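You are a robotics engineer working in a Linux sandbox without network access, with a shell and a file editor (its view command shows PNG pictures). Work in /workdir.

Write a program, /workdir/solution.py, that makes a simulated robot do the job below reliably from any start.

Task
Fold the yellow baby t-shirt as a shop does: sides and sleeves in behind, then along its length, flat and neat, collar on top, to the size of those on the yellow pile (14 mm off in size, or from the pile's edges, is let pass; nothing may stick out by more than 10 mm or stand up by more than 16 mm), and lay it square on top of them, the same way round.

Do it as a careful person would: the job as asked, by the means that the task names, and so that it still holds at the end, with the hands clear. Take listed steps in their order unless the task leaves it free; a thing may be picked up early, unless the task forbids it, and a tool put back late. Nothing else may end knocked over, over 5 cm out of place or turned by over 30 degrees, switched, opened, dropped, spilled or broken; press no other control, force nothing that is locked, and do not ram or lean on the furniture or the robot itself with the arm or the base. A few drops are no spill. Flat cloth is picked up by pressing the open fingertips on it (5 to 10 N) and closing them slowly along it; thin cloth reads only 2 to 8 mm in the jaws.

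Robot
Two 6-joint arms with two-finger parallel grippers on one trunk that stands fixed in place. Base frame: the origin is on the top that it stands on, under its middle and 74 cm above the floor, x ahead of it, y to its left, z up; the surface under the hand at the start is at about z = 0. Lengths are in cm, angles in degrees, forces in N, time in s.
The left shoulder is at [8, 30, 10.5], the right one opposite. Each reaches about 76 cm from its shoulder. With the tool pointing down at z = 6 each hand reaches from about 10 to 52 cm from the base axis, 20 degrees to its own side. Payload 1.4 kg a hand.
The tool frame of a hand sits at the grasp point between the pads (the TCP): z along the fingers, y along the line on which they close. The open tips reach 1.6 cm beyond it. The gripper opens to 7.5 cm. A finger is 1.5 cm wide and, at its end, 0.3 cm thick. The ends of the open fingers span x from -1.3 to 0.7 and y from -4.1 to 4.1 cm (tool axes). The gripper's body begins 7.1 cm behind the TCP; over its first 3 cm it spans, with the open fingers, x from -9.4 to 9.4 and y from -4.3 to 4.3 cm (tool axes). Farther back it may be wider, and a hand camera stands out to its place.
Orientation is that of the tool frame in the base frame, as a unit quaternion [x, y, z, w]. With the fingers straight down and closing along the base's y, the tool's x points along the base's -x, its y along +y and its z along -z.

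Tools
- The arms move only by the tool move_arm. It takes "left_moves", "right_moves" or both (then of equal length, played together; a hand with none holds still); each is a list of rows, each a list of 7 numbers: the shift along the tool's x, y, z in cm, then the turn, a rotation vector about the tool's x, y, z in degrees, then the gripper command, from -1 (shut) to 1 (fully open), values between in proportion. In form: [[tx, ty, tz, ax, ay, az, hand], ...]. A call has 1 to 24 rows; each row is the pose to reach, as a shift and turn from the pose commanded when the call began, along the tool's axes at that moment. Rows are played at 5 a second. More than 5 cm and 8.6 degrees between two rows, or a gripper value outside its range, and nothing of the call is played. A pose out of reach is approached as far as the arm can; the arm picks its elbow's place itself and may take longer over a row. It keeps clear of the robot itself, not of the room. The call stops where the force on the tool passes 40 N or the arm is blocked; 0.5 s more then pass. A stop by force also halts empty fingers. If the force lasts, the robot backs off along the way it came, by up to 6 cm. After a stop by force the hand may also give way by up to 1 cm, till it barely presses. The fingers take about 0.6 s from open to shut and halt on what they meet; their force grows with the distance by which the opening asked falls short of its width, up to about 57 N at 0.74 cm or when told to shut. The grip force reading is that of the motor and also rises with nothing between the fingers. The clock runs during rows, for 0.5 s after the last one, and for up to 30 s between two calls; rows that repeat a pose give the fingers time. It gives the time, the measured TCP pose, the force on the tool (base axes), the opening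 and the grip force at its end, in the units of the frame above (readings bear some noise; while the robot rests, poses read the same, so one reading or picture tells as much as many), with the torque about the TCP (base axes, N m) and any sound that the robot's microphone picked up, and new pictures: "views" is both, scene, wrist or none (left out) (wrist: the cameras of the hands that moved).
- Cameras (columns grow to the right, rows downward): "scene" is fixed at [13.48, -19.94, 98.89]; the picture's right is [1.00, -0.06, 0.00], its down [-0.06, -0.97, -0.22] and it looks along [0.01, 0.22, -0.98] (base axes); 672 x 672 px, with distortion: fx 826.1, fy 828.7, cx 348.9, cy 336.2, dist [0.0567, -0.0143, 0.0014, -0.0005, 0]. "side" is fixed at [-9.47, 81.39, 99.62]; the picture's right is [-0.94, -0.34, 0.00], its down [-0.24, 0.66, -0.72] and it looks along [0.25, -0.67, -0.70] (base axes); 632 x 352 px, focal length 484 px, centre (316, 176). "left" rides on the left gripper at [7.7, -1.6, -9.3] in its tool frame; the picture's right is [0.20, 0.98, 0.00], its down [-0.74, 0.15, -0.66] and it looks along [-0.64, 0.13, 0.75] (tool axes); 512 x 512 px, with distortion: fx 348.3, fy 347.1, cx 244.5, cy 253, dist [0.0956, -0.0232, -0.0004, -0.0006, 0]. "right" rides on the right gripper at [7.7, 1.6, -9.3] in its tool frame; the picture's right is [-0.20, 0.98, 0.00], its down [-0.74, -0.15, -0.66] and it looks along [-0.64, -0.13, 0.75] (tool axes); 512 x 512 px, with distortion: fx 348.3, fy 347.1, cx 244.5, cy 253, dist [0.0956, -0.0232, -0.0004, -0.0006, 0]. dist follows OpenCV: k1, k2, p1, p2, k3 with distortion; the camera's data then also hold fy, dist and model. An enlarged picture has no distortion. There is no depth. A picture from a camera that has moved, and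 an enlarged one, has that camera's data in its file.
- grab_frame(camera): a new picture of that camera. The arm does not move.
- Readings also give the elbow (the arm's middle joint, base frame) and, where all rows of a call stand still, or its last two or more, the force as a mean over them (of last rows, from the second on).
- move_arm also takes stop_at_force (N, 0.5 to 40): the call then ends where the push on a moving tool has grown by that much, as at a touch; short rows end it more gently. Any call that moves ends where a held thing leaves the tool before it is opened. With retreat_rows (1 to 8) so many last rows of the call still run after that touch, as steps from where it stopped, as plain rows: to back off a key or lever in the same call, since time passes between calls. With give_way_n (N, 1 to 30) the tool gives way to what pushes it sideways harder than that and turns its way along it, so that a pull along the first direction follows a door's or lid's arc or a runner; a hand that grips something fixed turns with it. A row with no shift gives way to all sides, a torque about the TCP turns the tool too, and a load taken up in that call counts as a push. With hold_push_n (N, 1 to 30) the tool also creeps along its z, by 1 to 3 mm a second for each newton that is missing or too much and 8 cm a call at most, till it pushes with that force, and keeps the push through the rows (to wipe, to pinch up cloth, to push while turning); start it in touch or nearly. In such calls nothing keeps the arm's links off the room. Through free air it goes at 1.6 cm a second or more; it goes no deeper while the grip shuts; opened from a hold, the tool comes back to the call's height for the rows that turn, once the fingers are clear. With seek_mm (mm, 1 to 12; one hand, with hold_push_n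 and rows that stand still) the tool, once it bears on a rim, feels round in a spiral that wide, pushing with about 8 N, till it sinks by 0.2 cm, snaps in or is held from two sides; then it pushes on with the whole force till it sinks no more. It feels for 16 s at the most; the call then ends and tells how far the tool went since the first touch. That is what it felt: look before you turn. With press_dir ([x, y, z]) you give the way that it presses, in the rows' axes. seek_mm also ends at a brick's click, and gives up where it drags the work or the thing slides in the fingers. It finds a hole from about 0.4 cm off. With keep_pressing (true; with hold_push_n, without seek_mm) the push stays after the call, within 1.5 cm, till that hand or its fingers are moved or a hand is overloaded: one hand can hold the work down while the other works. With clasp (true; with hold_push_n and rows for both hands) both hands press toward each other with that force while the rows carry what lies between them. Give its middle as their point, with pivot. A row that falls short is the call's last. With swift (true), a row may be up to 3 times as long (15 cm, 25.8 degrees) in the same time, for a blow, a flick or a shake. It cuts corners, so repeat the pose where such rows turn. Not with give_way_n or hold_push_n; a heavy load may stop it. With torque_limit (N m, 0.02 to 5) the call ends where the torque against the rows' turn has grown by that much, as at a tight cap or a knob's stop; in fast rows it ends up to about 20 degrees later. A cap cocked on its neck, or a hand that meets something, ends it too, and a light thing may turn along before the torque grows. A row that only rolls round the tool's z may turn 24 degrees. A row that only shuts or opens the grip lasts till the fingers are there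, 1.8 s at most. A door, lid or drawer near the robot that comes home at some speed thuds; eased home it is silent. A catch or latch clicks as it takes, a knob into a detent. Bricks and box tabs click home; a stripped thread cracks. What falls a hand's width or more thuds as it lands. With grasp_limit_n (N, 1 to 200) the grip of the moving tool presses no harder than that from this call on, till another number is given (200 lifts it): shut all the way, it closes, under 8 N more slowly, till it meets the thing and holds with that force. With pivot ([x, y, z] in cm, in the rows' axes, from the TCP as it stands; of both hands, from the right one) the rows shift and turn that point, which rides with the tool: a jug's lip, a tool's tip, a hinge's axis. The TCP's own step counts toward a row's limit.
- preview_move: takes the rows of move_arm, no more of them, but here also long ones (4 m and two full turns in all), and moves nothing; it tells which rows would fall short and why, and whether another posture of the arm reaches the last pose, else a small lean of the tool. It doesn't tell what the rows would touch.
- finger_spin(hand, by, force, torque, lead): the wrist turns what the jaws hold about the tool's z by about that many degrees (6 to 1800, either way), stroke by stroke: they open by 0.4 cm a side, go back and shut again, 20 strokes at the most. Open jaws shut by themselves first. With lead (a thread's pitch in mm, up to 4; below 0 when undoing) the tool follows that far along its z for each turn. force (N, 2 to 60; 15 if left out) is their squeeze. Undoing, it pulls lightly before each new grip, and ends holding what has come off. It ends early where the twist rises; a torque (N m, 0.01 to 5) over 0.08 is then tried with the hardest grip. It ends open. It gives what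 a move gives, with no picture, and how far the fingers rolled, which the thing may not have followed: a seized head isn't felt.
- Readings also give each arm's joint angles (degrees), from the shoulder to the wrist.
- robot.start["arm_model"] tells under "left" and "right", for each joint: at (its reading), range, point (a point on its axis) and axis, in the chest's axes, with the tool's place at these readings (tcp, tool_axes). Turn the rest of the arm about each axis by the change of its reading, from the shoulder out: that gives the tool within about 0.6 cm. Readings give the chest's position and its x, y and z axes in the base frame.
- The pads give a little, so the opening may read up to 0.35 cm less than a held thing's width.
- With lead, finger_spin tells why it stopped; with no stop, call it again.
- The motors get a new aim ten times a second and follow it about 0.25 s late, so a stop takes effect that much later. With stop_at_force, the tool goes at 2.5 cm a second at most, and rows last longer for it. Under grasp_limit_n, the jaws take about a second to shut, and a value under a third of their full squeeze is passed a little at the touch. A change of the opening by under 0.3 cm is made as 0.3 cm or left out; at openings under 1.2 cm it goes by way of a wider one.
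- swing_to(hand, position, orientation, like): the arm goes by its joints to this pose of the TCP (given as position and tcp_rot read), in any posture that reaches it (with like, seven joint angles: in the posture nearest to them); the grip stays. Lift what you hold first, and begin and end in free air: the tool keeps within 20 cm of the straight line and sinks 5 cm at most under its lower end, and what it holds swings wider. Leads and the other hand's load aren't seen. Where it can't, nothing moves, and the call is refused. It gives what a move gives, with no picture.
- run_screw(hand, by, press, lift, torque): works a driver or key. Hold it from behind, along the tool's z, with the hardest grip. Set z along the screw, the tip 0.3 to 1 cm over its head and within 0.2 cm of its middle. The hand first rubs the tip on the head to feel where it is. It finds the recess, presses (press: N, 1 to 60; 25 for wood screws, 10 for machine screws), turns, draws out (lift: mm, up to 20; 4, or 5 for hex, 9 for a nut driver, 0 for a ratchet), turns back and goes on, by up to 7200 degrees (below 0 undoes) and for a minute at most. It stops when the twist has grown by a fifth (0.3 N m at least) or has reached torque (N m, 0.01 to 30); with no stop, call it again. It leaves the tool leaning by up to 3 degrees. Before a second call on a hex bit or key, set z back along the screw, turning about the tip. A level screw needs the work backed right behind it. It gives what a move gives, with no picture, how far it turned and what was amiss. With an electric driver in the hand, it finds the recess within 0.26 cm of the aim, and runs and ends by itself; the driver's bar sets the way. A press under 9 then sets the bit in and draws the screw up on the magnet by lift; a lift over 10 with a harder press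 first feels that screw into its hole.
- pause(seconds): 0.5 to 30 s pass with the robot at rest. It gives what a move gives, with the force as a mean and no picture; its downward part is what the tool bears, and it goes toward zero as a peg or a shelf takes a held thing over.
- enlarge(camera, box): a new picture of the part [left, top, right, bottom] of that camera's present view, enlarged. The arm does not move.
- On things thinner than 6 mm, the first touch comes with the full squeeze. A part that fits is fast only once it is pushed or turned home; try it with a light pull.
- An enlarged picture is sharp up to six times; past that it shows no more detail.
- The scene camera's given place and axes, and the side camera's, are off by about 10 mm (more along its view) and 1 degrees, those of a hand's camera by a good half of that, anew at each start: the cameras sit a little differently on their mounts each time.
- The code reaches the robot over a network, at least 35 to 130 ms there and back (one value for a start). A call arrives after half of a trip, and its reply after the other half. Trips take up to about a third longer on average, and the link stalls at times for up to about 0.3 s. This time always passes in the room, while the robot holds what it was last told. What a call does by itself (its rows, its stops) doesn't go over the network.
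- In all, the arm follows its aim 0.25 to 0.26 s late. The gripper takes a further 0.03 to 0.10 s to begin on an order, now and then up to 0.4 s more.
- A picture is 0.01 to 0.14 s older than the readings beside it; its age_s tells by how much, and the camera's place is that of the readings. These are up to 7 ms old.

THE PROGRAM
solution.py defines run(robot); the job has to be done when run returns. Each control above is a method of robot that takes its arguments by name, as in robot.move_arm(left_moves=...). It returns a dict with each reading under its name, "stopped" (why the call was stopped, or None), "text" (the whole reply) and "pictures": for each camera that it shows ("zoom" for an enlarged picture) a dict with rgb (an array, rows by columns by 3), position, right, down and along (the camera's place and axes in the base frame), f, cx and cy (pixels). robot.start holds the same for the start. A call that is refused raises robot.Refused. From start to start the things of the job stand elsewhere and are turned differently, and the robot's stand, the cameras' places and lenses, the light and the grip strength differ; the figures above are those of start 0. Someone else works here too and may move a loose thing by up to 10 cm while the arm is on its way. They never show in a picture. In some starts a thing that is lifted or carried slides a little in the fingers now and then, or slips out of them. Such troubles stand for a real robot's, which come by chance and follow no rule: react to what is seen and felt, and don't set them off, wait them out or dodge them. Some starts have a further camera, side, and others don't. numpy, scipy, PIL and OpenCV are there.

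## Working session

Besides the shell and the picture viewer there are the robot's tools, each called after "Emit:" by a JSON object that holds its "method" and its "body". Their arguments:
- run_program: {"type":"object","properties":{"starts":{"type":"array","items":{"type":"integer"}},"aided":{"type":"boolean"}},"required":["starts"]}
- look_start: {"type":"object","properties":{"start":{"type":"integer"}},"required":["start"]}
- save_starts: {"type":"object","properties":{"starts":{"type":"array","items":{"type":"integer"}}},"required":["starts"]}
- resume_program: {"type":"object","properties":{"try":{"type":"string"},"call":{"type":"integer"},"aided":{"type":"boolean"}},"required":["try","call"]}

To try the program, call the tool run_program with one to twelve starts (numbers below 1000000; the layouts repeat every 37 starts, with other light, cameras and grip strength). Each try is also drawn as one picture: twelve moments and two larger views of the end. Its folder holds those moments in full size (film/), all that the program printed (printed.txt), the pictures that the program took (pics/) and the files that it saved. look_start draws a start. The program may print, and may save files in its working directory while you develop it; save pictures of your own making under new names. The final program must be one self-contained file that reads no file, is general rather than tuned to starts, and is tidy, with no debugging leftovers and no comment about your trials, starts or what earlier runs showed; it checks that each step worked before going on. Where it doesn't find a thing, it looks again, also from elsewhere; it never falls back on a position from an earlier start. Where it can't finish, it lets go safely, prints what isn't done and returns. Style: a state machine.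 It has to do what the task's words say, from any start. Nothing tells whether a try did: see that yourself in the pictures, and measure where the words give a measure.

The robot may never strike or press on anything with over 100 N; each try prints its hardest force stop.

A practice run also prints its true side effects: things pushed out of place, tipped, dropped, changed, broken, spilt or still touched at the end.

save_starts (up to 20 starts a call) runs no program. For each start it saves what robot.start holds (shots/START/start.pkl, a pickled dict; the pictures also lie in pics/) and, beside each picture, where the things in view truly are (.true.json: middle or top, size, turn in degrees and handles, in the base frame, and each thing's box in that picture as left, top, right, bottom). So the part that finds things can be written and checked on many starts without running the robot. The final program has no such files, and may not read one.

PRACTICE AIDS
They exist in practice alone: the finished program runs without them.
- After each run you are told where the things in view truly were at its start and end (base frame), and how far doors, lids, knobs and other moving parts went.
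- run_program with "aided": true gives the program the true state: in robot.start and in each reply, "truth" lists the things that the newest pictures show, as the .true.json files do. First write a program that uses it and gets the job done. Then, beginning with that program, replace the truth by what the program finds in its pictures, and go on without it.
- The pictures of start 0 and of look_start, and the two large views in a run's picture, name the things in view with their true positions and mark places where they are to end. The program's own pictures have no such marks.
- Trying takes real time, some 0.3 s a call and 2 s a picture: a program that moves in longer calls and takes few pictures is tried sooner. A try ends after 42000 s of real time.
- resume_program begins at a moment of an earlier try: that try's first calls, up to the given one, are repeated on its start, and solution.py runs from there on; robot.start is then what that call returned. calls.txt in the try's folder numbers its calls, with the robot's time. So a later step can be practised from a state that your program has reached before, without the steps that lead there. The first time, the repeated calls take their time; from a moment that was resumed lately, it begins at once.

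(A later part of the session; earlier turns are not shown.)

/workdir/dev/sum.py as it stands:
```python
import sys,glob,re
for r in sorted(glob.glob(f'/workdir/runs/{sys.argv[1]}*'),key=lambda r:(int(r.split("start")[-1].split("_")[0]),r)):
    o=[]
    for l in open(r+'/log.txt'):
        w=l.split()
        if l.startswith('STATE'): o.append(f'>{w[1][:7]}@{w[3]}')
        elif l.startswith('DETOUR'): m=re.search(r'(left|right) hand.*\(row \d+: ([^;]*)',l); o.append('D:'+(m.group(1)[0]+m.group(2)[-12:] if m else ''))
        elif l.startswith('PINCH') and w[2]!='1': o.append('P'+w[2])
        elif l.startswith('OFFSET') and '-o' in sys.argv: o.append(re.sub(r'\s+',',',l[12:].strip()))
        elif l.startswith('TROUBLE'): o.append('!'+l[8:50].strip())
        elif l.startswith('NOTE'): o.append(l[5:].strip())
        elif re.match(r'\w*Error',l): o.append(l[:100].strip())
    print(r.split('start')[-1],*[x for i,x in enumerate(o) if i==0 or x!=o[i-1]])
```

```bash
cd /workdir && python3 dev/sum.py 118 | sed -E 's/>look_ov@[0-9]+//g; s/>check_[sl]@[0-9]+//g' | cut -c1-1500
```

```text
2 >learn_a@0 >survey@52 >survey@57  >spread@60  >spread@64  rect 0.71 [3.7 1.9] >spread@75  rect 0.97 [0.7 1.5] >turn_ov@86  flat [1. 1. 1. 1.] [19.5 19.2] 888 >draw_sl@97  flat [1. 1. 1. 1.] [21.2 21.1] 931 >fold_si@102  r [6.1 6.4 6.9 7.8 7.8] >fold_si@111  r [6.3 6.7 7.1 7.9 7.9] l [6.1 6.8 7.2 7.6 7.7] >press_s@120 >fold_le@124 P2  >press@138 K [15.8 18.1] -2 >turn_pa@141 K [16.1 18.5] -2 >turn_pa@145 K [16.2 18.4] -92 >turn_pa@149 K [16.4 18.3] -182 >fetch_p@151 !the pile is not found >fetch_p@170 !the pile is not found >fetch_p@185 !the pile is not found >fetch_p@200 !the pile is not found >start_o@215 >put_bac@215 !the pile is not found >put_bac@230 !the pile is not found >put_bac@245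 !the pile is not found >put_bac@260 !the pile is not found >give_up@275
3 >learn_a@0 >survey@52  >spread@60  >spread@64  rect 0.99 [0.4 0.5] >turn_ov@75  flat [1. 1. 1. 1.] [18.8 19. ] 892 >draw_sl@86  flat [1. 1. 1. 1.] [20.  21.2] 919 >fold_si@91  l [8.9 7.8 7.5 8.5 8.6] >tuck_he@100  l [6.1 7.1 7.7 8.3 8.4] >fold_si@109  l [5.8 6.6 7.2 7.8 7.8] r [5.9 6.4 7.  7.7 7.9] >press_s@118 >fold_le@122 P2  >press@136 K [15.7 17.7] 0 >turn_pa@139 K [15.7 18.3] -3 >turn_pa@143 K [15.6 18.4] 1 >fetch_p@145 >fetch_p@152 >stack@153 K [15.6 18.4] 1 V [-0.   0.8] -0.0 P2  >smooth@169 laid top 11.5 mid [-0.3 -1.2] neck [-3.3  4.7] c [-6.5,-8.7] [-7.0,6.2] [6.3,6.6] [7.6,-7.0] p [0. 0.] 0 >square_@186 square top 9.1 mid [-0.6 -1.1] neck [-1.9  7. ] c [-6.8,-9.1] [-7.9,6.2] [6.3,6.9] [7.1,-7.6] p [0. 0.] 0 Q [-8.5 -9.2] [7.4 8.1] [ 0.1 -5.5] >put_bac@189 >put_bac@193 B [-0.   0.7] -6 >put_bac@198 B [0.2 3.6] -4 >put_bac@204 B [-1.   2.6] -9 >put_bac@211 B [-0.8  1.5] 1 >put_bac@218 B [-0.6  1.3] -7 >put_bac@225 B [-1.1  1.4] -2 >finish@229 end top 9.4 mid [-0.3 -1.2] neck [-1.3  7. ] c [7.2,-7.6] [-6.5,-9.0] [-7.5,6.2] [6.5,6.9] P [-0.1 -0.7] -5 [0.4,0.4] [0.8,0.8]
4 >learn_a@0 >survey@52 >survey@58  >spread@61  >spread@65  rect 0.69 [5.  0.6] >spread@76  rect 0.96 [2.  0.5] >turn_ov@87  flat [1. 1. 1. 1.] [18.7 18.3] 876 >draw_sl@98  flat [0.9 1.  1.  1. ] [21.1 19.8] 882 >fold_si@103  r [7.4 7.8 8.2 8.5 8.5] >fold_si@112  r [6.2 6.9 7.5 8.1 8.1] l [6.9 6.4 7.4 8.  8.2] >press_s@121 >fold_le@125 P2  >press@139 K [16.7 18.4] 7 >turn_pa@142 K [16.9 18.6] 3 >turn_pa@146 K [16.9 18.5] 87 >turn_pa@150 K [16.9 18.7] 182 >fetch_p@152 >fetch_p@160 !the pile is not found >fetch_p@175 !the pile is not found >fetch_p@185 !the pile is not found >fetch_p@195 !the pile is not found >start_o@205 >put_bac@205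 B [ 0.6 -0.1] 0 >put_bac@214 B [1.1 5.6] 6 >put_bac@220 B [1.  2.5] -1 >put_bac@228 B [1.1 1.6] 1 D:rrobot's body !a pose is out of reach >put_bac@242 B [ 0.1 -0.1] 0 >put_bac@255 B [1.5 0.4] 4 >survey@260 >survey@281  >spread@301  >spread@305  >spread@316  >spread@327  rect 0.65 [0.5 4.1] >spread@338  rect 1.0 [0.3 0.7] >turn_ov@349  flat [1.  1.  0.6 0.8] [13.5 17.1] 788 rect 0.74 [4.1 0.8] >spread@360  flat [0.  0.2 0.6 1. ] [12.9 20.5] 821 rect 0.71 [-1.8  0.4] >spread@364  flat [0.8 0.4 0.4 0.7] [16.8 16.2] 815 rect 0.97 [1.1 0.6] >turn_ov@368  flat [1. 1. 1. 1.] [19.3 15.7] 852 >draw_sl@379  flat [1. 1. 1. 1.] [21.  18.2] 898 >fold_si@384  r [4.5 5.8 6.8 8.1 8.7] >fold_si@393  r [5.6 6.3 6.6 7.3 7.5] l [10.7  8.9  6.8  7.3  7.3] >tuck_he@402  r [5.6 6.2 6.6 7.4 7.6] l [5.8 5.9 6.7 7.2 7.3] >press_s@411 >fold_le@415 P2  >press@429 K [15.5 17
7 >learn_a@0 >survey@52  >spread@59  >spread@63  rect 0.94 [1.1 1. ] >turn_ov@74  flat [1. 1. 1. 1.] [19.5 18.6] 898 >draw_sl@86  flat [1. 1. 1. 1.] [21.1 20.8] 924 >fold_si@92  r [4.7 5.7 6.7 7.8 8. ] >fold_si@102 P5  r [5.  6.  6.2 6.7 6.7] l [ 9.2 10.6  5.7  6.8  6.9] >tuck_he@117  r [5.3 6.1 6.3 6.7 6.8] l [6.4 5.5 6.4 6.8 6.9] >press_s@127 >fold_le@131 P2  >press@148 K [14.  17.8] 6 >turn_pa@153 K [13.9 18.6] 7 !the folded shirt measures 13.9 by 18.6 cm >start_o@157 >survey@157  >spread@164 P5 !stopped in row 17 (left hand): the force o  !stopped in row 10 (right hand): the force  >spread@186  >spread@197  >spread@208  rect 0.97 [1.  1.3] >turn_ov@219  >turn_ov@231  flat [1.  1.  0.6 0. ] [15.9 15.1] 790 >turn_ov@243  flat [1.  1.  0.8 0. ] [15.9 15.1] 790 rect 0.9 [0.5 3.1] >spread@255  rect 1.0 [0.5 0.8] >turn_ov@266  flat [1.  1.  0.6 1. ] [18.5 17.1] 856 >draw_sl@278  flat [1. 1. 1. 0.] [20.3 20.4] 880 >turn_ov@284  flat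 [1. 1. 1. 1.] [16.2 20.1] 898 >draw_sl@297  flat [1. 1. 1. 1.] [16.8 20.9] 881 >draw_sl@303  flat [1.  1.  1.  0.8] [16.7 21.1] 868 >turn_ov@310  flat [1. 1. 1. 1.] [20.1 17.1] 899 >draw_sl@323  flat [1. 1. 1. 1.] [21.1 18.1] 887 >fold_si@329  r [5.5 6.7 7.3 7.8 7.7] >fold_si@339  r [6.1 6.9 7.3 7.8 7.6] l [8.5 7.5 7.3 7.9 8. ] >tuck_he@349  r [5.9 6.9 7.4 7.9 7.9] l [6.  6.8 7.3 7.8 7.8] >press_s@359 D:rhe other arm !a pose is out of reach  D:lhe other arm !stopped in row 1 (left hand): the arm was  !stopped in row 2 (left hand): the arm was  !stopp
9 >learn_a@0 >survey@52  >spread@60  >spread@64  rect 0.72 [4.6 0.6] >spread@75  rect 0.97 [1.8 0.4] >turn_ov@86  flat [1.  1.  0.4 1. ] [17.6 15.9] 820 >draw_sl@97  flat [1.  1.  0.9 1. ] [20.9 19.8] 889 >fold_si@102  r [6.6 7.1 7.7 8.3 8.3] >fold_si@111  r [6.  6.5 7.2 8.1 8.1] l [6.6 5.7 7.2 8.  8.2] >press_s@120 >fold_le@124 P2  >press@138 K [16.5 17.9] -1 >turn_pa@141 K [16.5 18.6] -1 >turn_pa@145 K [16.6 18.5] 0 >fetch_p@147 >fetch_p@154 >stack@155 K [16.6 18.6] 0 V [-0.4  0.4] 0.1 P2  >smooth@169 laid top 11.0 mid [ 0.5 -0.8] neck [-0.2  8. ] c [-5.5,-7.4] [-7.3,4.8] [6.0,7.5] [8.4,-7.2] p [0. 0.] 0 >square_@186 square top 9.1 mid [-0.7 -0.8] neck [-0.8  8.2] c [6.9,-8.2] [-7.3,-7.8] [-8.7,6.5] [5.8,7.1] p [0. 0.] 0 Q [-9.3 -8.9] [8.  8.1] [-1.2 -5.8] >put_bac@189 >put_bac@193 B [0.2 1.2] -1 >put_bac@198 B [-0.2 -2.2] -14 >finish@203 end top 9.5 mid [-0.4 -0.8] neck [-0.7  8.2] c [-6.6,-8.1] [-8.6,6.2] [5.8,7.4] [7.2,-8.0] P [-0.7  0.3] -4 [-1.1,0.4] [-1.1,1.2]
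14 >learn_a@0 cal r 7 12 >survey@52  >spread@59  >spread@63  rect 0.96 [1.7 0.3] >turn_ov@74  flat [0.9 0.8 0.8 0.6] [17.2 14.4] 800 >draw_sl@85  flat [1.  1.  0.7 0.6] [20.  18.5] 839 >draw_sl@90  flat [1. 1. 0. 0.] [20.4 19.5] 827 >turn_ov@95 !stopped in row 4 (right hand): the arm was  flat [0.9 1.  0.8 0.9] [20.4 21.2] 853 >draw_sl@107  flat [0.9 0.9 1.  1. ] [20.6 21.3] 871 >fold_si@112  l [10.   9.9  6.6  8.   8.1] >tuck_he@121  l [6.4 6.5 7.2 7.8 7.8] >fold_si@130  l [6.4 6.7 7.5 8.  8. ] r [7.9 7.4 7.  8.  8.1] >press_s@139 >fold_le@143 P2  >press@157 K [16.1 16.8] -9 >turn_pa@160 K [16.2 18.9] -8 >turn_pa@164 K [16.5 18.9] 1 >fetch_p@166 >fetch_p@173 >stack@174 K [16.3 17.9] -1 V [-0.4  0.6] 2.3 P3  >smooth@190 laid top 11.3 mid [ 1.5 -2.5] neck [-0.8  6.5] c [-5.0,-8.5] [-6.1,4.7] [7.7,5.7] [8.5,-8.1] p [0. 0.] 0 >square_@207 square top 9.2 mid [ 3.6 -2.3] neck [0.4 7.7] c [-2.1,-9.9] [-3.4,7.5] [7.8,7.8] [11.1,-7.5] p [0. 0.] 0 Q [-7.1 -9.8] [11.1  9. ] [ 3.9 -4.9] !the shirt does not lie square on the pile >start_o@211 >take_of@211 >put_bac@221 >put_bac@224 B [0.  0.8] -8 >put_bac@229 B [0.  4.4] -9 >put_bac@236 B [ 0.6 -3.3] -3 >survey@240  >spread@245 P9 !the fingers do not get hold of the cloth  >spread@263  >spread@267  >spread@271 P9 !the fingers do not get hold of the cloth  >spread@288  rect 0.79 [-0.1 -0.5] >spread@299  rect 0.65 [ 3.4 -0.1] >spread@303  rect 0.63 [0.1 3.2] >spread@314  rect 1.0 [-0.3  0.2] >turn_ov@325  flat [0.4 0.8 1.  0.8] [20.  19.1] 
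16 >learn_a@0 cal l 8 12 cal r 9 12 >survey@52 >survey@58  >spread@61  >spread@65  rect 0.9 [1.6 1. ] >spread@77  rect 1.0 [0.8 0.8] >turn_ov@88  flat [1. 1. 1. 1.] [17.2 18.8] 846 >draw_sl@99  flat [1. 1. 1. 1.] [20.6 20.9] 904 >fold_si@104  l [11.3 10.3  7.5  8.5  8.9] >tuck_he@113  l [6.7 7.2 8.  8.6 8.5] >fold_si@122  l [6.4 6.9 7.6 8.  8. ] r [6.7 6.9 7.2 8.  8.2] >press_s@131 >fold_le@135 P2  >press@149 K [16.4 18.1] 2 >turn_pa@152 K [16.6 18.6] 3 >turn_pa@156 K [16.4 18.4] 90 >turn_pa@160 K [16.3 18.7] 180 >fetch_p@162 !the pile is not found >fetch_p@175 !the pile is not found >fetch_p@185 !the pile is not found >fetch_p@195 !the pile is not found >start_o@205 >put_bac@205 !the pile is not found >put_bac@215 !the pile is not found >put_bac@225 !the pile is not found >put_bac@235 !the pile is not found >give_up@245
21 >learn_a@0 >survey@52 >survey@57  >spread@60  >spread@64  rect 0.71 [3.9 1.6] >spread@76  rect 0.93 [2.1 0.6] >turn_ov@87  >turn_ov@99  flat [1.  1.  0.6 1. ] [20.3 17.2] 885 >draw_sl@110  flat [1.  1.  0.4 1. ] [21.2 19.6] 895 >draw_sl@115  flat [1. 1. 0. 1.] [21.3 20.3] 904 >turn_ov@120  flat [1. 1. 1. 1.] [17.7 20.6] 920 >draw_sl@131  flat [1. 1. 1. 1.] [18.7 21.2] 911 >fold_si@136  l [9.  7.9 7.2 7.9 7.8] >tuck_he@145  l [6.6 7.2 7.4 7.7 7.7] >fold_si@154  l [6.7 7.4 7.6 8.  8. ] r [6.8 7.2 7.5 8.2 8.3] >press_s@163 >fold_le@167 P3  >press@184 K [16.5 18.4] 4 >turn_pa@188 K [16.4 18.6] 4 >turn_pa@192 K [16.6 18.5] -1 >fetch_p@194 >fetch_p@199 >stack@200 K [16.5 18.4] 2 V [-0.6  0.6] 1.4 P2  >smooth@216 laid top 10.5 mid [ 0.3 -1.7] neck [-3.3  4.4] c [8.2,-8.4] [-7.2,-9.1] [-7.6,5.0] [7.5,5.8] p [0. 0.] 0 >square_@233 square top 9.6 mid [ 0.1 -1.7] neck [-2.9  4.9] c [7.9,-8.8] [-7.6,-9.4] [-8.0,5.1] [7.6,6.0] p [0. 0.] 0 Q [-8.4 -9.9] [8.5 7.8] [-0.3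 -6. ] >put_bac@236 >put_bac@240 B [ 0.4 -0.2] -2 >finish@243 end top 9.6 mid [ 0.3 -1.7] neck [-2.8  5. ] c [-7.2,-9.4] [-7.8,5.1] [7.6,6.4] [8.1,-8.6] P [ 0.9 -0.3] 0 [-0.7,0.1] [0.2,0.4]
25 >learn_a@0 cal r 9 12 >survey@52  >spread@58  >spread@62  rect 0.74 [4.2 0.6] >spread@73  rect 0.94 [1.9 0.5] >turn_ov@84  flat [1.  1.  1.  0.9] [19.2 18.9] 877 >draw_sl@96  flat [1. 1. 1. 1.] [20.7 21. ] 899 >fold_si@101  l [11.1 10.3  7.3  8.2  8.2] >tuck_he@110  l [6.7 7.1 7.7 8.3 8.3] >fold_si@119  l [6.  6.4 7.2 7.9 7.8] r [6.  6.6 6.9 7.6 7.9] >press_s@128 >fold_le@132 P2  >press@146 K [16.2 17.7] -2 >turn_pa@149 K [16.2 18.1] -2 >turn_pa@153 K [16.3 18.3] 3 >fetch_p@155 >fetch_p@162 >fetch_p@167 >stack@168 K [16.2 18.2] 0 V [-0.2  0.2] 0.6 P2  >smooth@185 laid top 11.6 mid [ 0.3 -0.7] neck [0.3 7.7] c [7.5,-7.1] [-6.7,-7.5] [-5.7,6.1] [7.1,6.5] p [0. 0.] 0 >square_@202 square top 8.8 mid [ 0.2 -0.7] neck [-0.6  8.5] c [6.7,-8.2] [-6.5,-8.3] [-8.3,5.5] [7.2,7.1] p [0. 0.] 0 Q [-8.6 -8.7] [8.  8.9] [ 0.7 -4.9] >put_bac@205 >put_bac@209 B [0. 1.] -1 >put_bac@214 B [-0.9 -1.1] -5 >finish@220 end top 9.2 mid [ 0.1 -0.7] neck [-0.7  8.5] c [-6.8,-8.0] [-8.5,5.4] [6.9,7.0] [6.5,-7.9] P [-0.4  0.5] -1 [-0.8,0.3] [0.3,0.6]
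32 >learn_a@0 >survey@52  >spread@56  >spread@60  rect 0.96 [0.  1.8] >turn_ov@71  flat [1.  1.  0.6 1. ] [18.8 17.3] 855 >draw_sl@82  flat [1. 1. 1. 1.] [21.  20.7] 894 >fold_si@87  r [5.1 5.9 7.  8.  8.1] >fold_si@96  r [4.7 5.7 7.  8.2 8.3] l [4.9 5.9 6.4 7.4 7.6] >press_s@105 >fold_le@109 P2  >press@123 K [16.1 17.5] 0 >turn_pa@126 K [16.2 18.3] -1 >turn_pa@130 K [16.2 18.3] -90 >turn_pa@134 K [16.  18.4] -182 >fetch_p@136 >fetch_p@141 >fetch_p@146 >stack@147 K [16.  18.3] -182 V [ 0.7 -0.4] 2.4 P2  >smooth@162 laid top 10.5 mid [ 0.3 -0.3] neck [-1.2  8.7] c [-6.2,-6.9] [-4.3,9.1] [6.8,6.3] [6.8,-7.5] p [0. 0.] 0 >square_@179 square top 9.3 mid [ 0.1 -0.1] neck [-0.8  8.8] c [-6.4,-7.0] [-7.6,7.3] [7.1,6.6] [6.5,-7.7] p [0. 0.] 0 Q [-12.6  -7.9] [7.3 9.1] [-1.5 -4.3] !the shirt does not lie square on the pile >start_o@183 >take_of@183 >put_bac@193 >put_bac@196 B [-0.4  2.9] -2 >put_bac@203 B [-0.8  0.9] -3 >survey@208  >spread@213  >spread@225  rect 0.69 [3.1 0.6] >spread@236  rect 0.71 [ 0.2 -4.1] >spread@247  rect 0.72 [ 0.1 -4.3] >spread@258  rect 0.59 [0.1 0.5] >spread@269  rect 0.75 [0.4 0.7] >spread@280  rect 0.78 [3.  0.1] >spread@292  rect 0.65 [-0.   1.5] >spread@304  rect 0.68 [0.2 5. ] >spread@316  >spread@327  >spread@340  >spread@351  >spread@362  rect 0.66 [-0.2  0.5] >spread@373  rect 0.87 [2.6 1.6] >spread@384  rect 0.9 [2.4 1.7] >spread@388  rect 1.0 [0.9 0.1]
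35 >learn_a@0 >survey@52  >spread@62  >spread@66  rect 0.79 [1.2 1.6] >spread@77  rect 1.0 [1.  0.6] >turn_ov@88  flat [1.  1.  0.7 0. ] [19.1 15.7] 833 >turn_ov@101  flat [1. 1. 1. 0.] [18.6 19.8] 888 >turn_ov@114  flat [1. 1. 1. 0.] [18.4 14.6] 854 rect 0.83 [0.7 5. ] >spread@127  rect 1.0 [0.4 0.5] >turn_ov@139  flat [1. 1. 0. 0.] [17.5 16.1] 813 >turn_ov@152 D:rrobot's body !a pose is out of reach D:rrobot's body  flat [1. 1. 0. 0.] [17.8 16. ] 819 >turn_ov@167  flat [1. 1. 1. 0.] [19.1 15.7] 840 rect 0.87 [0.2 6.1] >spread@180  rect 1.0 [0.2 0.3] >turn_ov@191  flat [1. 1. 0. 0.] [13.4 15.9] 781 >turn_ov@203  flat [1.  1.  0.7 0. ] [16.8 15.6] 829 >turn_ov@216  flat [1. 1. 1. 0.] [15.9 16. ] 834 rect 0.9 [0.4 5.1] >spread@229  rect 1.0 [0.2 0.5] >turn_ov@240  flat [1.  1.  0.9 0. ] [15.3 15.4] 816 >turn_ov@253  flat [1. 1. 1. 0.] [15.9 16.6] 835 >turn_ov@266  flat [1. 1. 1. 0.] [16.2 16.5] 840 rect 0.84 [4.2 0.5] >spread@279  rect 1.0 [0.7 0.1] >turn_ov@291 P9 !the fingers do not get hold of the cloth  rect 0.88 [4.4 0.3] >spread@310  rect 0.68 [2.3 0.3] >spread@321  rect 1.0 [0.7 0.3] >turn_ov@332  >turn_ov@344 D:rrobot's body  flat [1.  1.  0.2 0. ] [16.5 15.9] 815 >turn_ov@358  flat [1.  1.  0.9 0. ] [18.6 15.8] 836 rect 0.88 [0.3 5.1] >spread@371  rect 1.0 [0.  0.3] >turn_ov@382  flat [1.  1.  0.4 0. ] [14.7 15. ] 780 >turn_ov@394 D:rrobot's body !a pose is out of reach D:rrobot's body  flat [1.  1.  0.5 0. ] [14.9 14.9] 785 >turn_ov@409 !stopped in row 8 (right hand)
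36 >learn_a@0 >survey@52 >survey@57  >spread@60  >spread@64  rect 0.69 [5.7 0.4] >spread@75  rect 0.94 [1.5 0.5] >turn_ov@86  flat [1.  0.9 1.  1. ] [20.  15.8] 841 >draw_sl@98  flat [1. 1. 1. 0.] [20.7 20.8] 903 >fold_si@103  l [4.6 5.8 6.8 7.7 7.9] >fold_si@112  l [5.5 6.4 7.1 7.5 7.6] r [5.6 6.4 6.9 7.8 7.8] >press_s@122 >fold_le@126 !stopped in row 4 (left hand): the force on   l [5.8 6.6 7.2 7.5 7.7] r [6.1 6.5 7.1 7.7 7.8] >press_s@146 >fold_le@150 P2  >press@169 K [15.8 18.9] -7 >turn_pa@174 K [15.9 19.2] -8 >turn_pa@178 K [15.9 18.1] -3 >fetch_p@181 >fetch_p@188 >stack@190 K [16.3 17.8] -6 V [-0.1  0.1] 1.0 P3  >smooth@210 laid top 11.3 mid [ 0.4 -0.1] neck [-1.9  9.5] c [-4.8,-8.0] [-5.1,6.9] [4.2,8.5] [8.4,-6.2] p [0. 0.] 0 !no clear path for the arms >smooth@226 laid top 9.4 mid [-0.   0.2] neck [-3.3  9.2] c [-4.9,-8.4] [-8.0,7.4] [3.9,9.2] [8.4,-6.3] p [0. 0.] 0 !no clear path for the arms >smooth@244 laid top 9.3 mid [-0.1  0.3] neck [-3.5  9.2] c [-4.9,-8.4] [-8.7,7.3] [3.8,9.2] [8.3,-6.3] p [0. 0.] 0 !no clear path for the arms >smooth@262 laid top 9.3 mid [-0.3  0.3] neck [-3.6  9.4] c [-5.0,-8.5] [-9.2,7.2] [3.7,9.3] [8.2,-6.3] p [0. 0.] 0 !no clear path for the arms >start_o@280 >take_of@280 >put_bac@291 >put_bac@294 B [-0.4  0.9] -10 >survey@297 >survey@301  >spread@304  rect 0.71 [2. 0.] >spread@315  rect 0.72 [6.7 2.6] >spread@326 P9 !the fingers do not get hold of the cloth D:rthis posture  rect 0.76 [0.8 0.7] >spread@346  rect 0.71 [0.6 4.1] >spread@35
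```

```bash
cd /workdir && cat src/hands.py
```

```text
from vision import *

# ---------------------------------------------------------------- handling cloth

EMPTY = .1
HOVER = 2.2
WIDE = 7.5
SCOOP_LEAN, PUSH_LEAN, FLIP_SKEW, SQUEEZE = 34, 44, 17, .8
CAMERA, SIGHT = np.array([7.7, -1.6, -9.3]), np.array([-.46, .09, .88])
PARK, CLEAR = np.array([15, 50, 14]), np.array([38, 14, 22])
SHOWING_PLACES = np.array([[38, 13, 11], [34, -3, 11], [19, 6, 11]])
# Circles (x, y, radius) round the feet of the camera's pole and of the arms.
FEET = np.array([[0, 0, 6.5], [6, 30, 7.5], [6, -30, 7.5], [8, 21.5, 2.5], [8, -21.5, 2.5], [8, 38.5, 2.5], [8, -38.5, 2.5]])
DIAMOND = np.array([[1, 0, 0], [0, 1, 0], [-1, 0, 0], [0, -1, 0]])


class Grip:
    """Where a hand takes the cloth: a point on its edge, the way into it, how deep, and the fingers' lean that way."""

    firm, floor, creep, least = TOUCH, -.8, .4, EMPTY

    def __init__(self, point, inward, bite=2, opening=4, lean=0):
        self.point, self.inward, self.opening = np.array(point), np.array(inward), opening
        self.jaws, self.lean = bearing(inward), self.inward * lean
        self.sweep = at(self.inward * opening / 4, 0)
        self.held = self.point + self.inward * bite
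        self.shut = self.held - self.sweep[:2]

    def approach(self, hover=HOVER):
        """Stops high above the cloth, twice just over it for a look and a correction, and pressing on it."""
        over = Stop(at(self.shut, hover), self.jaws, self.firm, self.lean, 14)
        return [Stop(at(self.shut, 8), self.jaws), over, over,
                Stop(at(self.shut, self.floor), self.jaws, self.firm, self.lean, 6)]


class Scoop(Grip):
    """A leaning grip whose lower finger slides in under a thick edge while the upper one comes straight down."""

    firm, floor, creep = LEVEL, -.4, 0

    def __init__(self, point, inward, depth, lean, least):
        cosine, sine = heading(lean)
        opening = (depth + 1.2) / cosine
        super().__init__(point, inward, depth, opening, lean)
        self.sweep, self.shut = at(self.inward * cosine, -sine) * opening / 2, self.held
        self.least = least


def arc(start, end, jaws, rise, rest, swing=0, tilt=0, lean=0, roll=0):
    """Stops that carry a held edge over in a bow."""
    middle, way, radius = (start + end) / 2, unit(end - start), distance(start, end) / 2
    return [Stop(at(middle - way * radius * np.cos(np.pi * share) + swing * np.sin(np.pi * share),
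                    .4 + (rest - .4) * share + rise * radius * np.sin(np.pi * share)),
                 jaws + roll * share, STEADY, lean - way * tilt * share, speed=14) for share in (.2, .4, .6, .8, 1)]


def leaving(stop, way):
    """Two stops that lead opened fingers off the cloth."""
    return [Stop(stop.tip + at(way, .3 * np.linalg.norm(way)), stop.jaws, STEADY, stop.lean, speed=10),
            Stop(stop.tip + at(1.7 * way, 6), stop.jaws, HOLD, .7 * stop.lean)]


def rubbing(poses, height):
    """A path on which the fingertips come down, press along some poses (place, jaws' line) and go up again."""
    (start, first), (end, last) = poses[0], poses[-1]
    return [Stop(at(start, height + 8), first), Stop(at(start, height + 4), first, TOUCH, speed=14),
            *(Stop(at(point, height), jaws, TOUCH, speed=8) for point, jaws in poses),
            Stop(at(end, height + 8), last, HOLD)]


def side_scoops(shape, frame, along, depth, lean, skew, least=EMPTY):
    """Scoops on both side edges, their fingers turned by skew away from the collar."""
    sides = {h: frame.side(h) * frame.left for h in HANDS}
    return {h: Scoop(shape.edge(frame.point(0, along), side), heading(skew) @ [-side, -frame.up], depth, lean, least)
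            for h, side in sides.items()}


def tipped(frame, across, along, height, raised, slope, speed):
    """A stop for a hand holding a side of face-down cloth whose collar end is raised about the frame's across line.

    The fingers point into the cloth at a slope out of its plane, so the cloth bends at the jaws but is not twisted.
    """
    lengthwise, face = (heading(raised - turn) @ [at(frame.up, 0), [0, 0, 1]] for turn in (0, 90))
    inward = heading(FLIP_SKEW) @ [at(-np.sign(across) * frame.left, 0), -lengthwise]
    fingers, width = heading(slope) @ [inward, face], np.cross(face, inward)
    yaw, *lean = tool_turns(Rotation.from_matrix(np.c_[width, np.cross(fingers, width), fingers]))
    return Stop(at(frame.point(across, along), height), yaw - 90, EXACT, lean, speed)


def pushed(frame, side, push):
    """The frames that a pile goes through when it is pushed toward one side: so far, aslant, and in two bends."""
    length, slant, *bends = push
    turns = np.repeat(bends, 4) * length / 8
    angles = frame.angle + np.cumsum(turns)
    places = frame.origin + np.cumsum(heading(angles - turns / 2 + side + slant), 0) * length / 8
    return [frame] + [Frame(*pose) for pose in zip(places, angles)]


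def pushing(frames, side, slant=0, squeeze=0):
    """A path on which two leaning fingertips follow the lowest shirt of a pile through some frames, toward one side."""
    behind = PILE_HALF[1 - int(side) // 90 % 2] - .6
    aside = np.clip(-(behind + 1.5) * np.tan(np.radians(slant)), -3.5, 3.5)

    def stop(frame, back, height, firm, speed):
        way = Frame(frame.origin, frame.angle + side)
        return Stop(at(way.point(aside, -behind - back), height), way.angle + 90, firm, PUSH_LEAN * way.up, speed)

    first, last = frames[0], frames[-1]
    return [stop(first, 6.5, 15, FREE, 22), stop(first, 6, 7, SQUARE, 22), stop(first, 5, 1, SQUARE, 12),
            *(stop(frame, -squeeze, 1, SQUARE, 7) for frame in frames),
            stop(last, 5, 1.6, SQUARE, 10), stop(last, 6.5, 8, EXACT, 22), stop(last, 6.5, 14, HOLD, 22)]


def foot_gaps(frames):
    """How far a pile stays from each of the robot's feet in each of some frames."""
    return np.linalg.norm(np.maximum(np.abs([f.local(FEET[:, :2]) for f in frames]) - PILE_HALF, 0), axis=-1) - FEET[:, 2]


def first_pushes(start, goal):
    """The best ways to begin pushing a pile to a goal, clear of the robot's feet: (side, slant, frames).

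    The wrists cannot lean toward the robot, so the pile gets nearer to it only by slanted pushes.
    """
    def misses(pushes, sides):
        frame, terms = start, []
        for side, push in zip(sides, pushes.reshape(-1, 4)):
            frames = pushed(frame, side, push)
            hand = np.array([f.origin - 17 * heading(f.angle + side) for f in frames])
            room = np.linalg.norm(hand[:, None] - FEET[:, :2], axis=-1) - FEET[:, 2] - 5
            terms += [np.maximum(1 - foot_gaps(frames), 0).ravel(), np.minimum(room, 0).ravel() * min(push[0], 3) / 6,
                      push / [40, 60, 4, 4]]
            frame = frames[-1]
        return np.concatenate([frame.origin - goal.origin, [wrap(frame.angle - goal.angle) / 7], *terms])

    usable, routes = [side for side in (0, 90, 180, 270) if heading(start.angle + side)[0] > -.7], []
    for sides in [(a,) for a in usable] + [(a, b) for a in usable for b in usable if abs(a - b) != 180]:
        lengths = [(goal.origin - start.origin) @ heading(start.angle + side) / sides.count(side) for side in sides]
        slant = np.clip(3 * start.origin[0] - 39, 10, 24)
        most = np.array([36, slant, 1.4, 1.4, 36, 24, 1.4, 1.4])[:4 * len(sides)]
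        fit = optimize.least_squares(misses, np.c_[np.clip(lengths, 2, 30), np.zeros((len(sides), 3))].ravel(),
                                     args=(sides,), max_nfev=20, x_scale=most, bounds=(-most * (most < 36), most))
        if fit.x[0] > 1 and fit.cost < (misses(0 * fit.x, sides) ** 2).sum() / 2 - 1:
            routes.append((fit.cost + 2 * len(sides) - .02 * fit.x[0], sides[0], fit.x[1], pushed(start, sides[0], fit.x[:4])))
    routes.sort(key=lambda route: route[0])
    return [route[1:] for route in routes if route[0] < routes[0][0] + 3]


class Hands(Motion):
    """Looking, pinching and pressing."""

    def __init__(self, robot):
        super().__init__(robot)
        self.calibration = Calibration(robot.start["pictures"]["scene"])
        self.mount = {h: np.zeros(3) for h in HANDS}

    def park(self):
        """Both arms out to their sides, clear of the scene camera's view."""
        places = {h: PARK * [1, SIDE[h], 1] for h in HANDS}
        paths = {h: [Stop(at(self.aim[h], max(self.aim[h][2], 13)), self.aim[h][3] + 90, LOOSE, self.aim[h][4:] / 2),
                     Stop(places[h])] for h in HANDS if distance(self.aim[h][:3], places[h]) > 2}
        if paths:
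            self.go(paths)
        self.settle()

    def scene(self):
        view = self.calibration.view(self.robot.grab_frame(camera="scene")["pictures"]["scene"])
        for hand in HANDS:
            view.blank_balls(self.balls(hand, self.aim[hand])[0, 6:], RADII[6:] + .5)
        return view

    def calibrate(self, hand):
        """Show the shut fingertips to the scene camera in several postures, to learn the errors of the arm."""
        self.park()
        empty, joints, pixels = self.scene(), [], []
        for i, place in enumerate(SHOWING_PLACES * [1, SIDE[hand], 1]):
            for turn in (-1) ** i * np.array([-70, -15, 15, 70]):
                way = self.arm[hand].radial(place) + turn
                self.go({hand: [Stop(place, way + 180 * (turn > 0), AIMED, 55 * heading(way))]}, opening=0)
                tip, fingers = self.tip(hand), at(heading(way), -.7)
                pixel = sighted_tip(self.scene(), empty, tip, fingers) if empty.sees(tip + 4 * DIAMOND) else None
                if pixel is not None:
                    joints.append(self.joints(hand)[0])
                    pixels.append(pixel)
        errors, agreeing = arm_errors(self.model[hand], empty, np.array(joints), pixels) if pixels else (None, 0)
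        if agreeing < 10: self.log("NOTE cal", hand[0], agreeing, len(pixels))
        if agreeing < 5:
            raise Trouble(f"the {hand} fingertips are not seen")
        self.correct(hand, errors)

    def wrist(self, hand):
        """The view of a hand's camera after the last move, set right by the fingertips in it."""
        view = View(self.reading.get("pictures", {}).get(hand) or self.robot.grab_frame(camera=hand)["pictures"][hand])
        (tip, rotation), (true_tip, true_rotation) = self.read_pose(hand), self.arm[hand].forward(self.joints(hand))
        error = mount_error(view, tip[0] - rotation[0].apply(TIP), rotation[0], self.opening(hand))
        if error is not None:
            self.mount[hand] = error
        view = view.moved(np.r_[self.mount[hand] @ view.axes, 0, 0, 0])
        return view.moved(np.r_[true_tip[0] - tip[0], (true_rotation * rotation.inv())[0].as_rotvec(degrees=True)], tip[0])

    def overlook(self, point):
        """The view of the nearer hand's camera from straight above a point, as high as the arm can hold it."""
        hand = "left" if point[1] > 5 else "right"
        point = point + max(25 - distance(point, self.arm[hand].base), 0) * unit(point - self.arm[hand].base)
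        camera, sight = CAMERA * [1, SIDE[hand], 1] - TIP, SIGHT * [1, SIDE[hand], 1]
        level = Rotation.align_vectors([[0, 0, -1]], [sight])[0]
        rotations = Rotation.from_euler("z", np.arange(0, 360, 10)[:, None], degrees=True) * level
        for height in range(35, 24, -1):
            tips = at(point, height) - rotations.apply(camera)
            margin, balls = self.postures(hand, tips, rotations.as_matrix())
            room = np.minimum.reduce([margin / 3, body_gap(balls), rear_gap(balls[:, 0]) + 2,
                                      self.farthest - (balls[:, 0, :, 0] + RADII).max(1) + 2])
            if room.max() > 2.5:
                break
        best = np.argmax(room)
        yaw, *lean = tool_turns(rotations[best])
        self.go({hand: [Stop(tips[best], yaw - 90, AIMED, lean)]}, opening=WIDE, views="wrist")
        return self.wrist(hand)

    def offset(self, hand, shape):
        """How far the cloth near a hovering hand lies from where the scene picture had it."""
        view, tip = self.wrist(hand).blank(self.pile, PILE_HALF + 1.5, PILE_HEIGHT + .5), self.tip(hand)
        doubt = 2 if shape.map.view.sees(tip + DIAMOND * 4) else 3
        _, shift, fit = register(view, tip, shape, 8, doubt)
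        self.log('REG', hand, shift.round(1), round(fit, 2))
        return -shift if fit > .8 and np.linalg.norm(shift) < doubt else np.zeros(2)

    def confirm(self, shape):
        """Make sure that the cloth still lies where it was seen."""
        now = Map([self.scene()], shape.map.height)
        probes = shape.outline[shape.seen], shape.outward[shape.seen]
        inside, outside = (look_up(now.labels, probes[0] + depth * probes[1]) for depth in (-1.5, 1.5))
        before = look_up(shape.map.labels, probes[0] + 1.5 * probes[1])
        if np.mean((inside == TABLE) | ((outside == CLOTH) & (before == TABLE))) > .12:
            raise Trouble("the shirt has been moved")

    def plan_grips(self, paths, grips, pressing):
        """Plan with the hands where their jaws will shut, then set them back by the sweep until they press."""
        plan = self.plan(paths)
        for hand, grip in grips.items():
            plan.nodes[hand][1:plan.marks[pressing] + 1, :3] -= grip.sweep
        return plan

    def take(self, paths, grips, shape, thin=True):
        """Pinch at the paths' fourth stop and return the rest; thin cloth is first checked with the wrist cameras."""
        self.play(self.plan_grips(paths, grips, 3), 1, opening=max(g.opening for g in grips.values()),
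                  views="wrist" if thin else "none")
        self.confirm(shape)
        shifts = {h: at(self.offset(h, shape) + self.aim[h][:2] - self.tip(h)[:2], 0) if thin else 0 for h in grips}
        plan = self.plan_grips({h: [stop.shifted(shifts[h]) for stop in paths[h][2:]] for h in grips}, grips, 1)
        self.play(plan, 1)
        self.pinch(grips)
        return plan

    def fold_over(self, hand, edge, target, inward, shape, swing=0):
        """Pinch an edge of flat cloth and lay it over on a target."""
        grip, way = Grip(edge, inward), unit(target - edge)
        path = grip.approach() + arc(edge + .8 * way, target - .8 * way, grip.jaws, 1.1, 1, swing, 15)
        self.let_go(self.take({hand: path + leaving(path[-1], way)}, {hand: grip}, shape))

    def touch(self, hands, lag=.8):
        """Lower the hands until the table holds each back by about this much."""
        for _ in range(3):
            missing = {h: lag - (self.tip(h)[2] - self.aim[h][2]) for h in hands}
            deeper = {h: (0, 0, -gap) for h, gap in missing.items() if gap > .35}
            if deeper:
                self.shift(deeper, rows=2)

    def pinch(self, grips):
        """Close pressing fingers along the cloth; where they hold too little, try again."""
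        scooping = any(isinstance(g, Scoop) for g in grips.values())
        rows = 5 if scooping else 2
        for attempt in range(2 if scooping else 3):
            if attempt:
                self.shift({h: (0, 0, 0) for h in grips}, opening=max(g.opening for g in grips.values()))
                self.shift({h: at(g.creep * g.inward, 3) - g.sweep for h, g in grips.items()}, rows=2)
                self.shift({h: at(g.creep * g.inward, -3.1) for h, g in grips.items()}, rows=3)
            self.touch(grips)
            if scooping:
                self.send({h: np.r_[self.aim[h][:2], self.tip(h)[2] + .2, self.aim[h][3:]]
                           + np.linspace(0, np.r_[g.sweep[:2], .1, 0, 0, 0], 4) for h, g in grips.items()})
            self.shift({h: g.sweep * ([0, 0, 1] if scooping else 1) for h, g in grips.items()},
                       rows=rows, opening=0, over=rows)
            grips = {h: g for h, g in grips.items() if self.opening(h) < g.least}
            if not grips:
                return
        raise Trouble("the fingers do not get hold of the cloth")

    def let_go(self, plan, opening=2):
        """Carry on to the last stop but two, open the fingers there, and lead them away."""
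        self.play(plan, -3)
        self.shift({h: (0, 0, 0) for h in plan.nodes}, opening=opening)
        self.play(plan)

    def drag(self, way, height, turn=0):
        """Press open fingertips on something and draw it along, with the hand and jaws' line that suit best."""
        lengths = np.r_[0, np.cumsum(np.linalg.norm(np.diff(way, axis=0), axis=1))]
        plans, start, shares = [], way[0], lengths / max(lengths[-1], 1e-6)
        for hand in (h for h in HANDS if distance(self.arm[h].base, start) < 55):
            for jaws in self.arm[hand].radial(np.mean(way, 0)) - turn / 2 + np.array([90, 45, 0, -45]):
                plans.append(self.plan({hand: rubbing(list(zip(way, jaws + turn * shares)), height)}))
        if not plans:
            raise Trouble("something lies out of reach")
        self.play(min(plans, key=lambda plan: plan.cost), opening=WIDE)

    def turn_spread(self, shape, middle, turn):
        """Press both hands on spread-out cloth, far apart, and turn it while drawing its middle to a place."""
        paths = {}
        for hand in HANDS:
            way = 90 * SIDE[hand] - turn / 2
            radius = np.clip(distance(shape.edge(shape.centre, heading(way)), shape.centre) - 3, 7, 11.5)
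            jaws = self.arm[hand].radial(middle) + 90 - turn / 2
            paths[hand] = rubbing([(shape.centre + share * (middle - shape.centre) + radius * heading(way + share * turn),
                                    jaws + share * turn) for share in np.linspace(0, 1, 5)], -.3)
        self.go(paths, opening=5)

    def push(self, side, slant, frames):
        """Push a pile through some frames, or as far along them as a hand can go; returns the frame reached."""
        for last in range(len(frames) - 1, 1, -3):
            plan = min((self.plan({h: pushing(frames[:last + 1], side, slant)}) for h in HANDS), key=lambda plan: plan.cost)
            if plan.clash < 0 and plan.cost < 90:
                self.play(plan, opening=WIDE)
                return frames[last]
        return None

    def slide(self, start, goal):
        """Slide a pile toward the robot between both hands, to a goal or nearly; returns the frame reached."""
        for short, turned in ((0, 1), (2, .7)) if goal.origin[0] < start.origin[0] - 3 else ():
            way, turn = goal.origin + (short, 0) - start.origin, turned * wrap(goal.angle - start.angle)
            frames = [Frame(start.origin + share * way, start.angle + share * turn) for share in np.linspace(0, 1, 7)]
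            plan = self.plan({h: pushing(frames, -90 * start.side(h), squeeze=SQUEEZE) for h in HANDS})
            if foot_gaps(frames).min() > -.5 and plan.clash < 0 and plan.cost < 150:
                self.play(plan, opening=WIDE)
                return frames[-1]
        return None

    def pressing(self, frame, spots, floor):
        """A plan for one hand that comes down at each of some places in a frame."""
        hand = min(HANDS, key=lambda h: abs(distance(self.arm[h].base, frame.point(*np.mean(spots, 0))) - 30))
        path = [Stop(at(frame.point(*spots[0]), floor + 8), frame.angle + 90)]
        for spot in spots:
            path += [Stop(at(frame.point(*spot), floor + height), frame.angle + 90, TOUCH, speed=speed)
                     for height, speed in ((4.5, 22), (0, 10), (-.05, 3), (4.5, 22))]
        return self.plan({hand: path})

    def pat(self, frame, spots, floor, opening):
        """Press cloth flat with two fingertips."""
        self.play(self.pressing(frame, spots, floor), opening=opening)

    def stretch(self, frame, spots, floor):
        """Draw slack out of cloth by spreading two pressing fingertips on it."""
        plan = self.pressing(frame, spots, floor)
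        for i in range(len(spots)):
            self.play(plan, 4 * i + 2, opening=4.2)
            self.shift({h: (0, 0, 0) for h in plan.nodes}, rows=2, opening=WIDE, over=2)
            self.play(plan, 4 * i + 4)

    def holding(self):
        return [h for h in HANDS if self.grip[h] < .5 and self.opening(h) > EMPTY]

    def set_down(self, place):
        """Lower any cloth that hangs from the fingers onto the table, let go, and lift the hands off it."""
        if aloft := [h for h in self.holding() if self.aim[h][2] > 4]:
            ends = {h: np.clip(place, (20, -10), (34, 10)) + (0, 10 * SIDE[h] * (len(aloft) - 1)) for h in aloft}
            paths = {h: [Stop(at(end + (4, 0), 20)), Stop(at(end, 3), speed=12)] for h, end in ends.items()}
            self.go({h: paths.get(h, [Stop(PARK * [1, SIDE[h], 1])] * 2) for h in HANDS})
        self.shift({h: (0, 0, 0) for h in HANDS}, rows=2, opening=2.5)
        if low := [h for h in HANDS if self.aim[h][2] < 12]:
            self.shift({h: np.r_[-2.5 * np.sin(np.radians(self.aim[h][4:])), 1] for h in low}, rows=2)
            self.shift({h: (0, 0, 4) for h in low}, rows=2)
```

```bash
cd /workdir && for s in 2 16 32; do echo == $s; awk '/STATE fetch_pile/{c++} c==1' runs/118_start$s/log.txt | head -12 | cut -c1-200; done; echo; awk '/STATE fetch_pile/{c++} c>=1' runs/118_start32/log.txt | grep -E "PILE|STATE" | head; awk '/STATE fetch_pile/{c++} c>=1' runs/118_start4/log.txt | head -22 | cut -c1-200; ls runs/118_start2/pics | sed -n 1,200p | grep -E "^1[4-7]" | grep png | tr '\n' ' '
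```

```text
== 2
STATE fetch_pile call 151
PILE [ 23.  -34.3] 25 ([22.8, -34.2, 5.0], 24.0)
  plan cost=2 clash=-1.7
  #154 t=386 w=1552 |r [38.3  1.4 13.2] d=[ 0.1 -0.1 -0.1] [-41.   8.   8.] o=7.5 f=-4.3
  plan cost=1 clash=-2.6
  #155 t=390 w=1557 |r [ 15.1 -50.1  13.9] d=[ 0.1 -0.1 -0.1] [-51.   9.  -2.] o=7.5 f=2.2
  plan cost=2 clash=-1.5
  #157 t=394 w=1562 |r [38.3 -1.9 21.7] d=[ 0.1 -0.1 -0. ] [-78.  -1.  28.] o=7.5 f=2.7
OVER [38.  0.] [38.3 -0.7 34.9]
  plan cost=1 clash=-2.1
  #158 t=396 w=1565 |r [ 37.1 -14.8  21.6] d=[ 0.1  0.  -0.1] [-98.   9.  27.] o=7.5 f=2.5
OVER [ 38. -13.] [ 37.6 -13.7  34.9]
== 16
STATE fetch_pile call 162
PILE [ 23.7 -35. ] 29 ([23.5, -35.1, 5.0], 29.0)
  plan cost=2 clash=-1.3
  #165 t=422 w=1828 |r [38.3  1.3 13. ] d=[ 0.  -0.2 -0.3] [-45.   8.   8.] o=7.45 f=2.9
  plan cost=1 clash=-2.0
  #166 t=427 w=1832 |r [ 15.  -50.3  14. ] d=[-0.  -0.3  0. ] [-51.   9.  -2.] o=7.45 f=2.1
  plan cost=2 clash=-1.4
  #168 t=431 w=1838 |r [38.4 -1.9 20.7] d=[ 0.1 -0.1  0. ] [-78.  -1.  28.] o=7.45 f=-1.3
OVER [38.  0.] [38.3 -0.3 33.7]
  plan cost=1 clash=-1.6
  #169 t=433 w=1841 |r [ 38.1 -12.5  20.6] d=[ 0.1  0.1 -0.1] [-88.   4.  28.] o=7.45 f=-2.5
OVER [ 38. -11.] [ 38.4 -10.9  33.6]
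== 32
STATE fetch_pile call 136
PILE [ 25.8 -33.6] 29 ([25.6, -33.6, 5.0], 28.0)
  plan cost=2 clash=-1.4
  #139 t=350 w=1384 |r [38.4  1.5 13.3] d=[ 0.2  0.  -0. ] [-44.   8.   8.] o=7.49 f=-1.6
  plan cost=1 clash=-2.0
  #140 t=355 w=1388 |r [ 15.5 -50.1  13.8] d=[ 0.5 -0.1 -0.2] [-51.   9.  -2.] o=7.49 f=2.1
PILE [38.1 -3. ] 350

STATE fetch_pile call 136
PILE [ 25.8 -33.6] 29 ([25.6, -33.6, 5.0], 28.0)
PILE [38.1 -3. ] 350
STATE fetch_pile call 141
PILE [38.1 -2.9] 350
PILE [38.5 -0.5] 350
STATE fetch_pile call 146
PILE [38.5 -0.5] 350
STATE stack call 147
STATE check_stack call 160
STATE fetch_pile call 152
PILE [ 24.1 -33.7] 331 ([24.2, -33.7, 5.0], -29.0)
  plan cost=3 clash=-1.6
  #155 t=385 w=1634 |r [38.3  1.7 13. ] d=[ 0.1  0.2 -0.3] [-1.  8. 16.] o=7.46 f=3.4
  plan cost=1 clash=-1.9
  #156 t=390 w=1639 |r [ 14.6 -50.4  13.8] d=[-0.4 -0.4 -0.2] [-66.   9.  -2.] o=7.46 f=3.2
  plan cost=2 clash=-1.4
  #158 t=394 w=1644 |r [38.  -2.2 20.8] d=[-0.2 -0.4  0.1] [-78.  -1.  28.] o=7.46 f=-4.6
OVER [38.  0.] [37.9  0.  33.7]
  plan cost=1 clash=-1.4
  #159 t=396 w=1646 |r [33.9 -4.8 21.8] d=[-0.1 -0.1  0.1] [-78.  -1.  28.] o=7.46 f=2.5
OVER [34. -3.] [33.8 -2.6 34.7]
  plan cost=1 clash=-1.6
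  #160 t=397 w=1648 |r [37.9 -4.6 19.7] d=[ 0.  -0.1  0. ] [-78.  -1.  28.] o=7.46 f=-0.3
OVER [38. -3.] [37.9 -2.4 32.3]
PILE [38. -2.] 12 ([38.2, -1.9, 5.0], 14.0)
STATE fetch_pile call 160
  plan cost=1 clash=-1.6
  #161 t=401 w=1652 |r [ 15.1 -49.7  14.2] d=[0.1 0.3 0.2] [-51.   9. -10.] o=7.46 f=2.4
  plan cost=2 clash=-1.9
  #163 t=405 w=1657 |r [38.  -3.5 19.6] d=[ 0.1  0.3 -0.1] [-78.  -1.  28.] o=7.46 f=-4.0
OVER [38. -2.] [37.8 -1.2 32.4]
143_scene.png 147_scene.png 157_scene.png 158_scene.png 162_scene.png 166_scene.png 170_scene.png 171_scene.png 175_scene.png 176_right.png 177_right.png 178_right.png 179_right.png 
```

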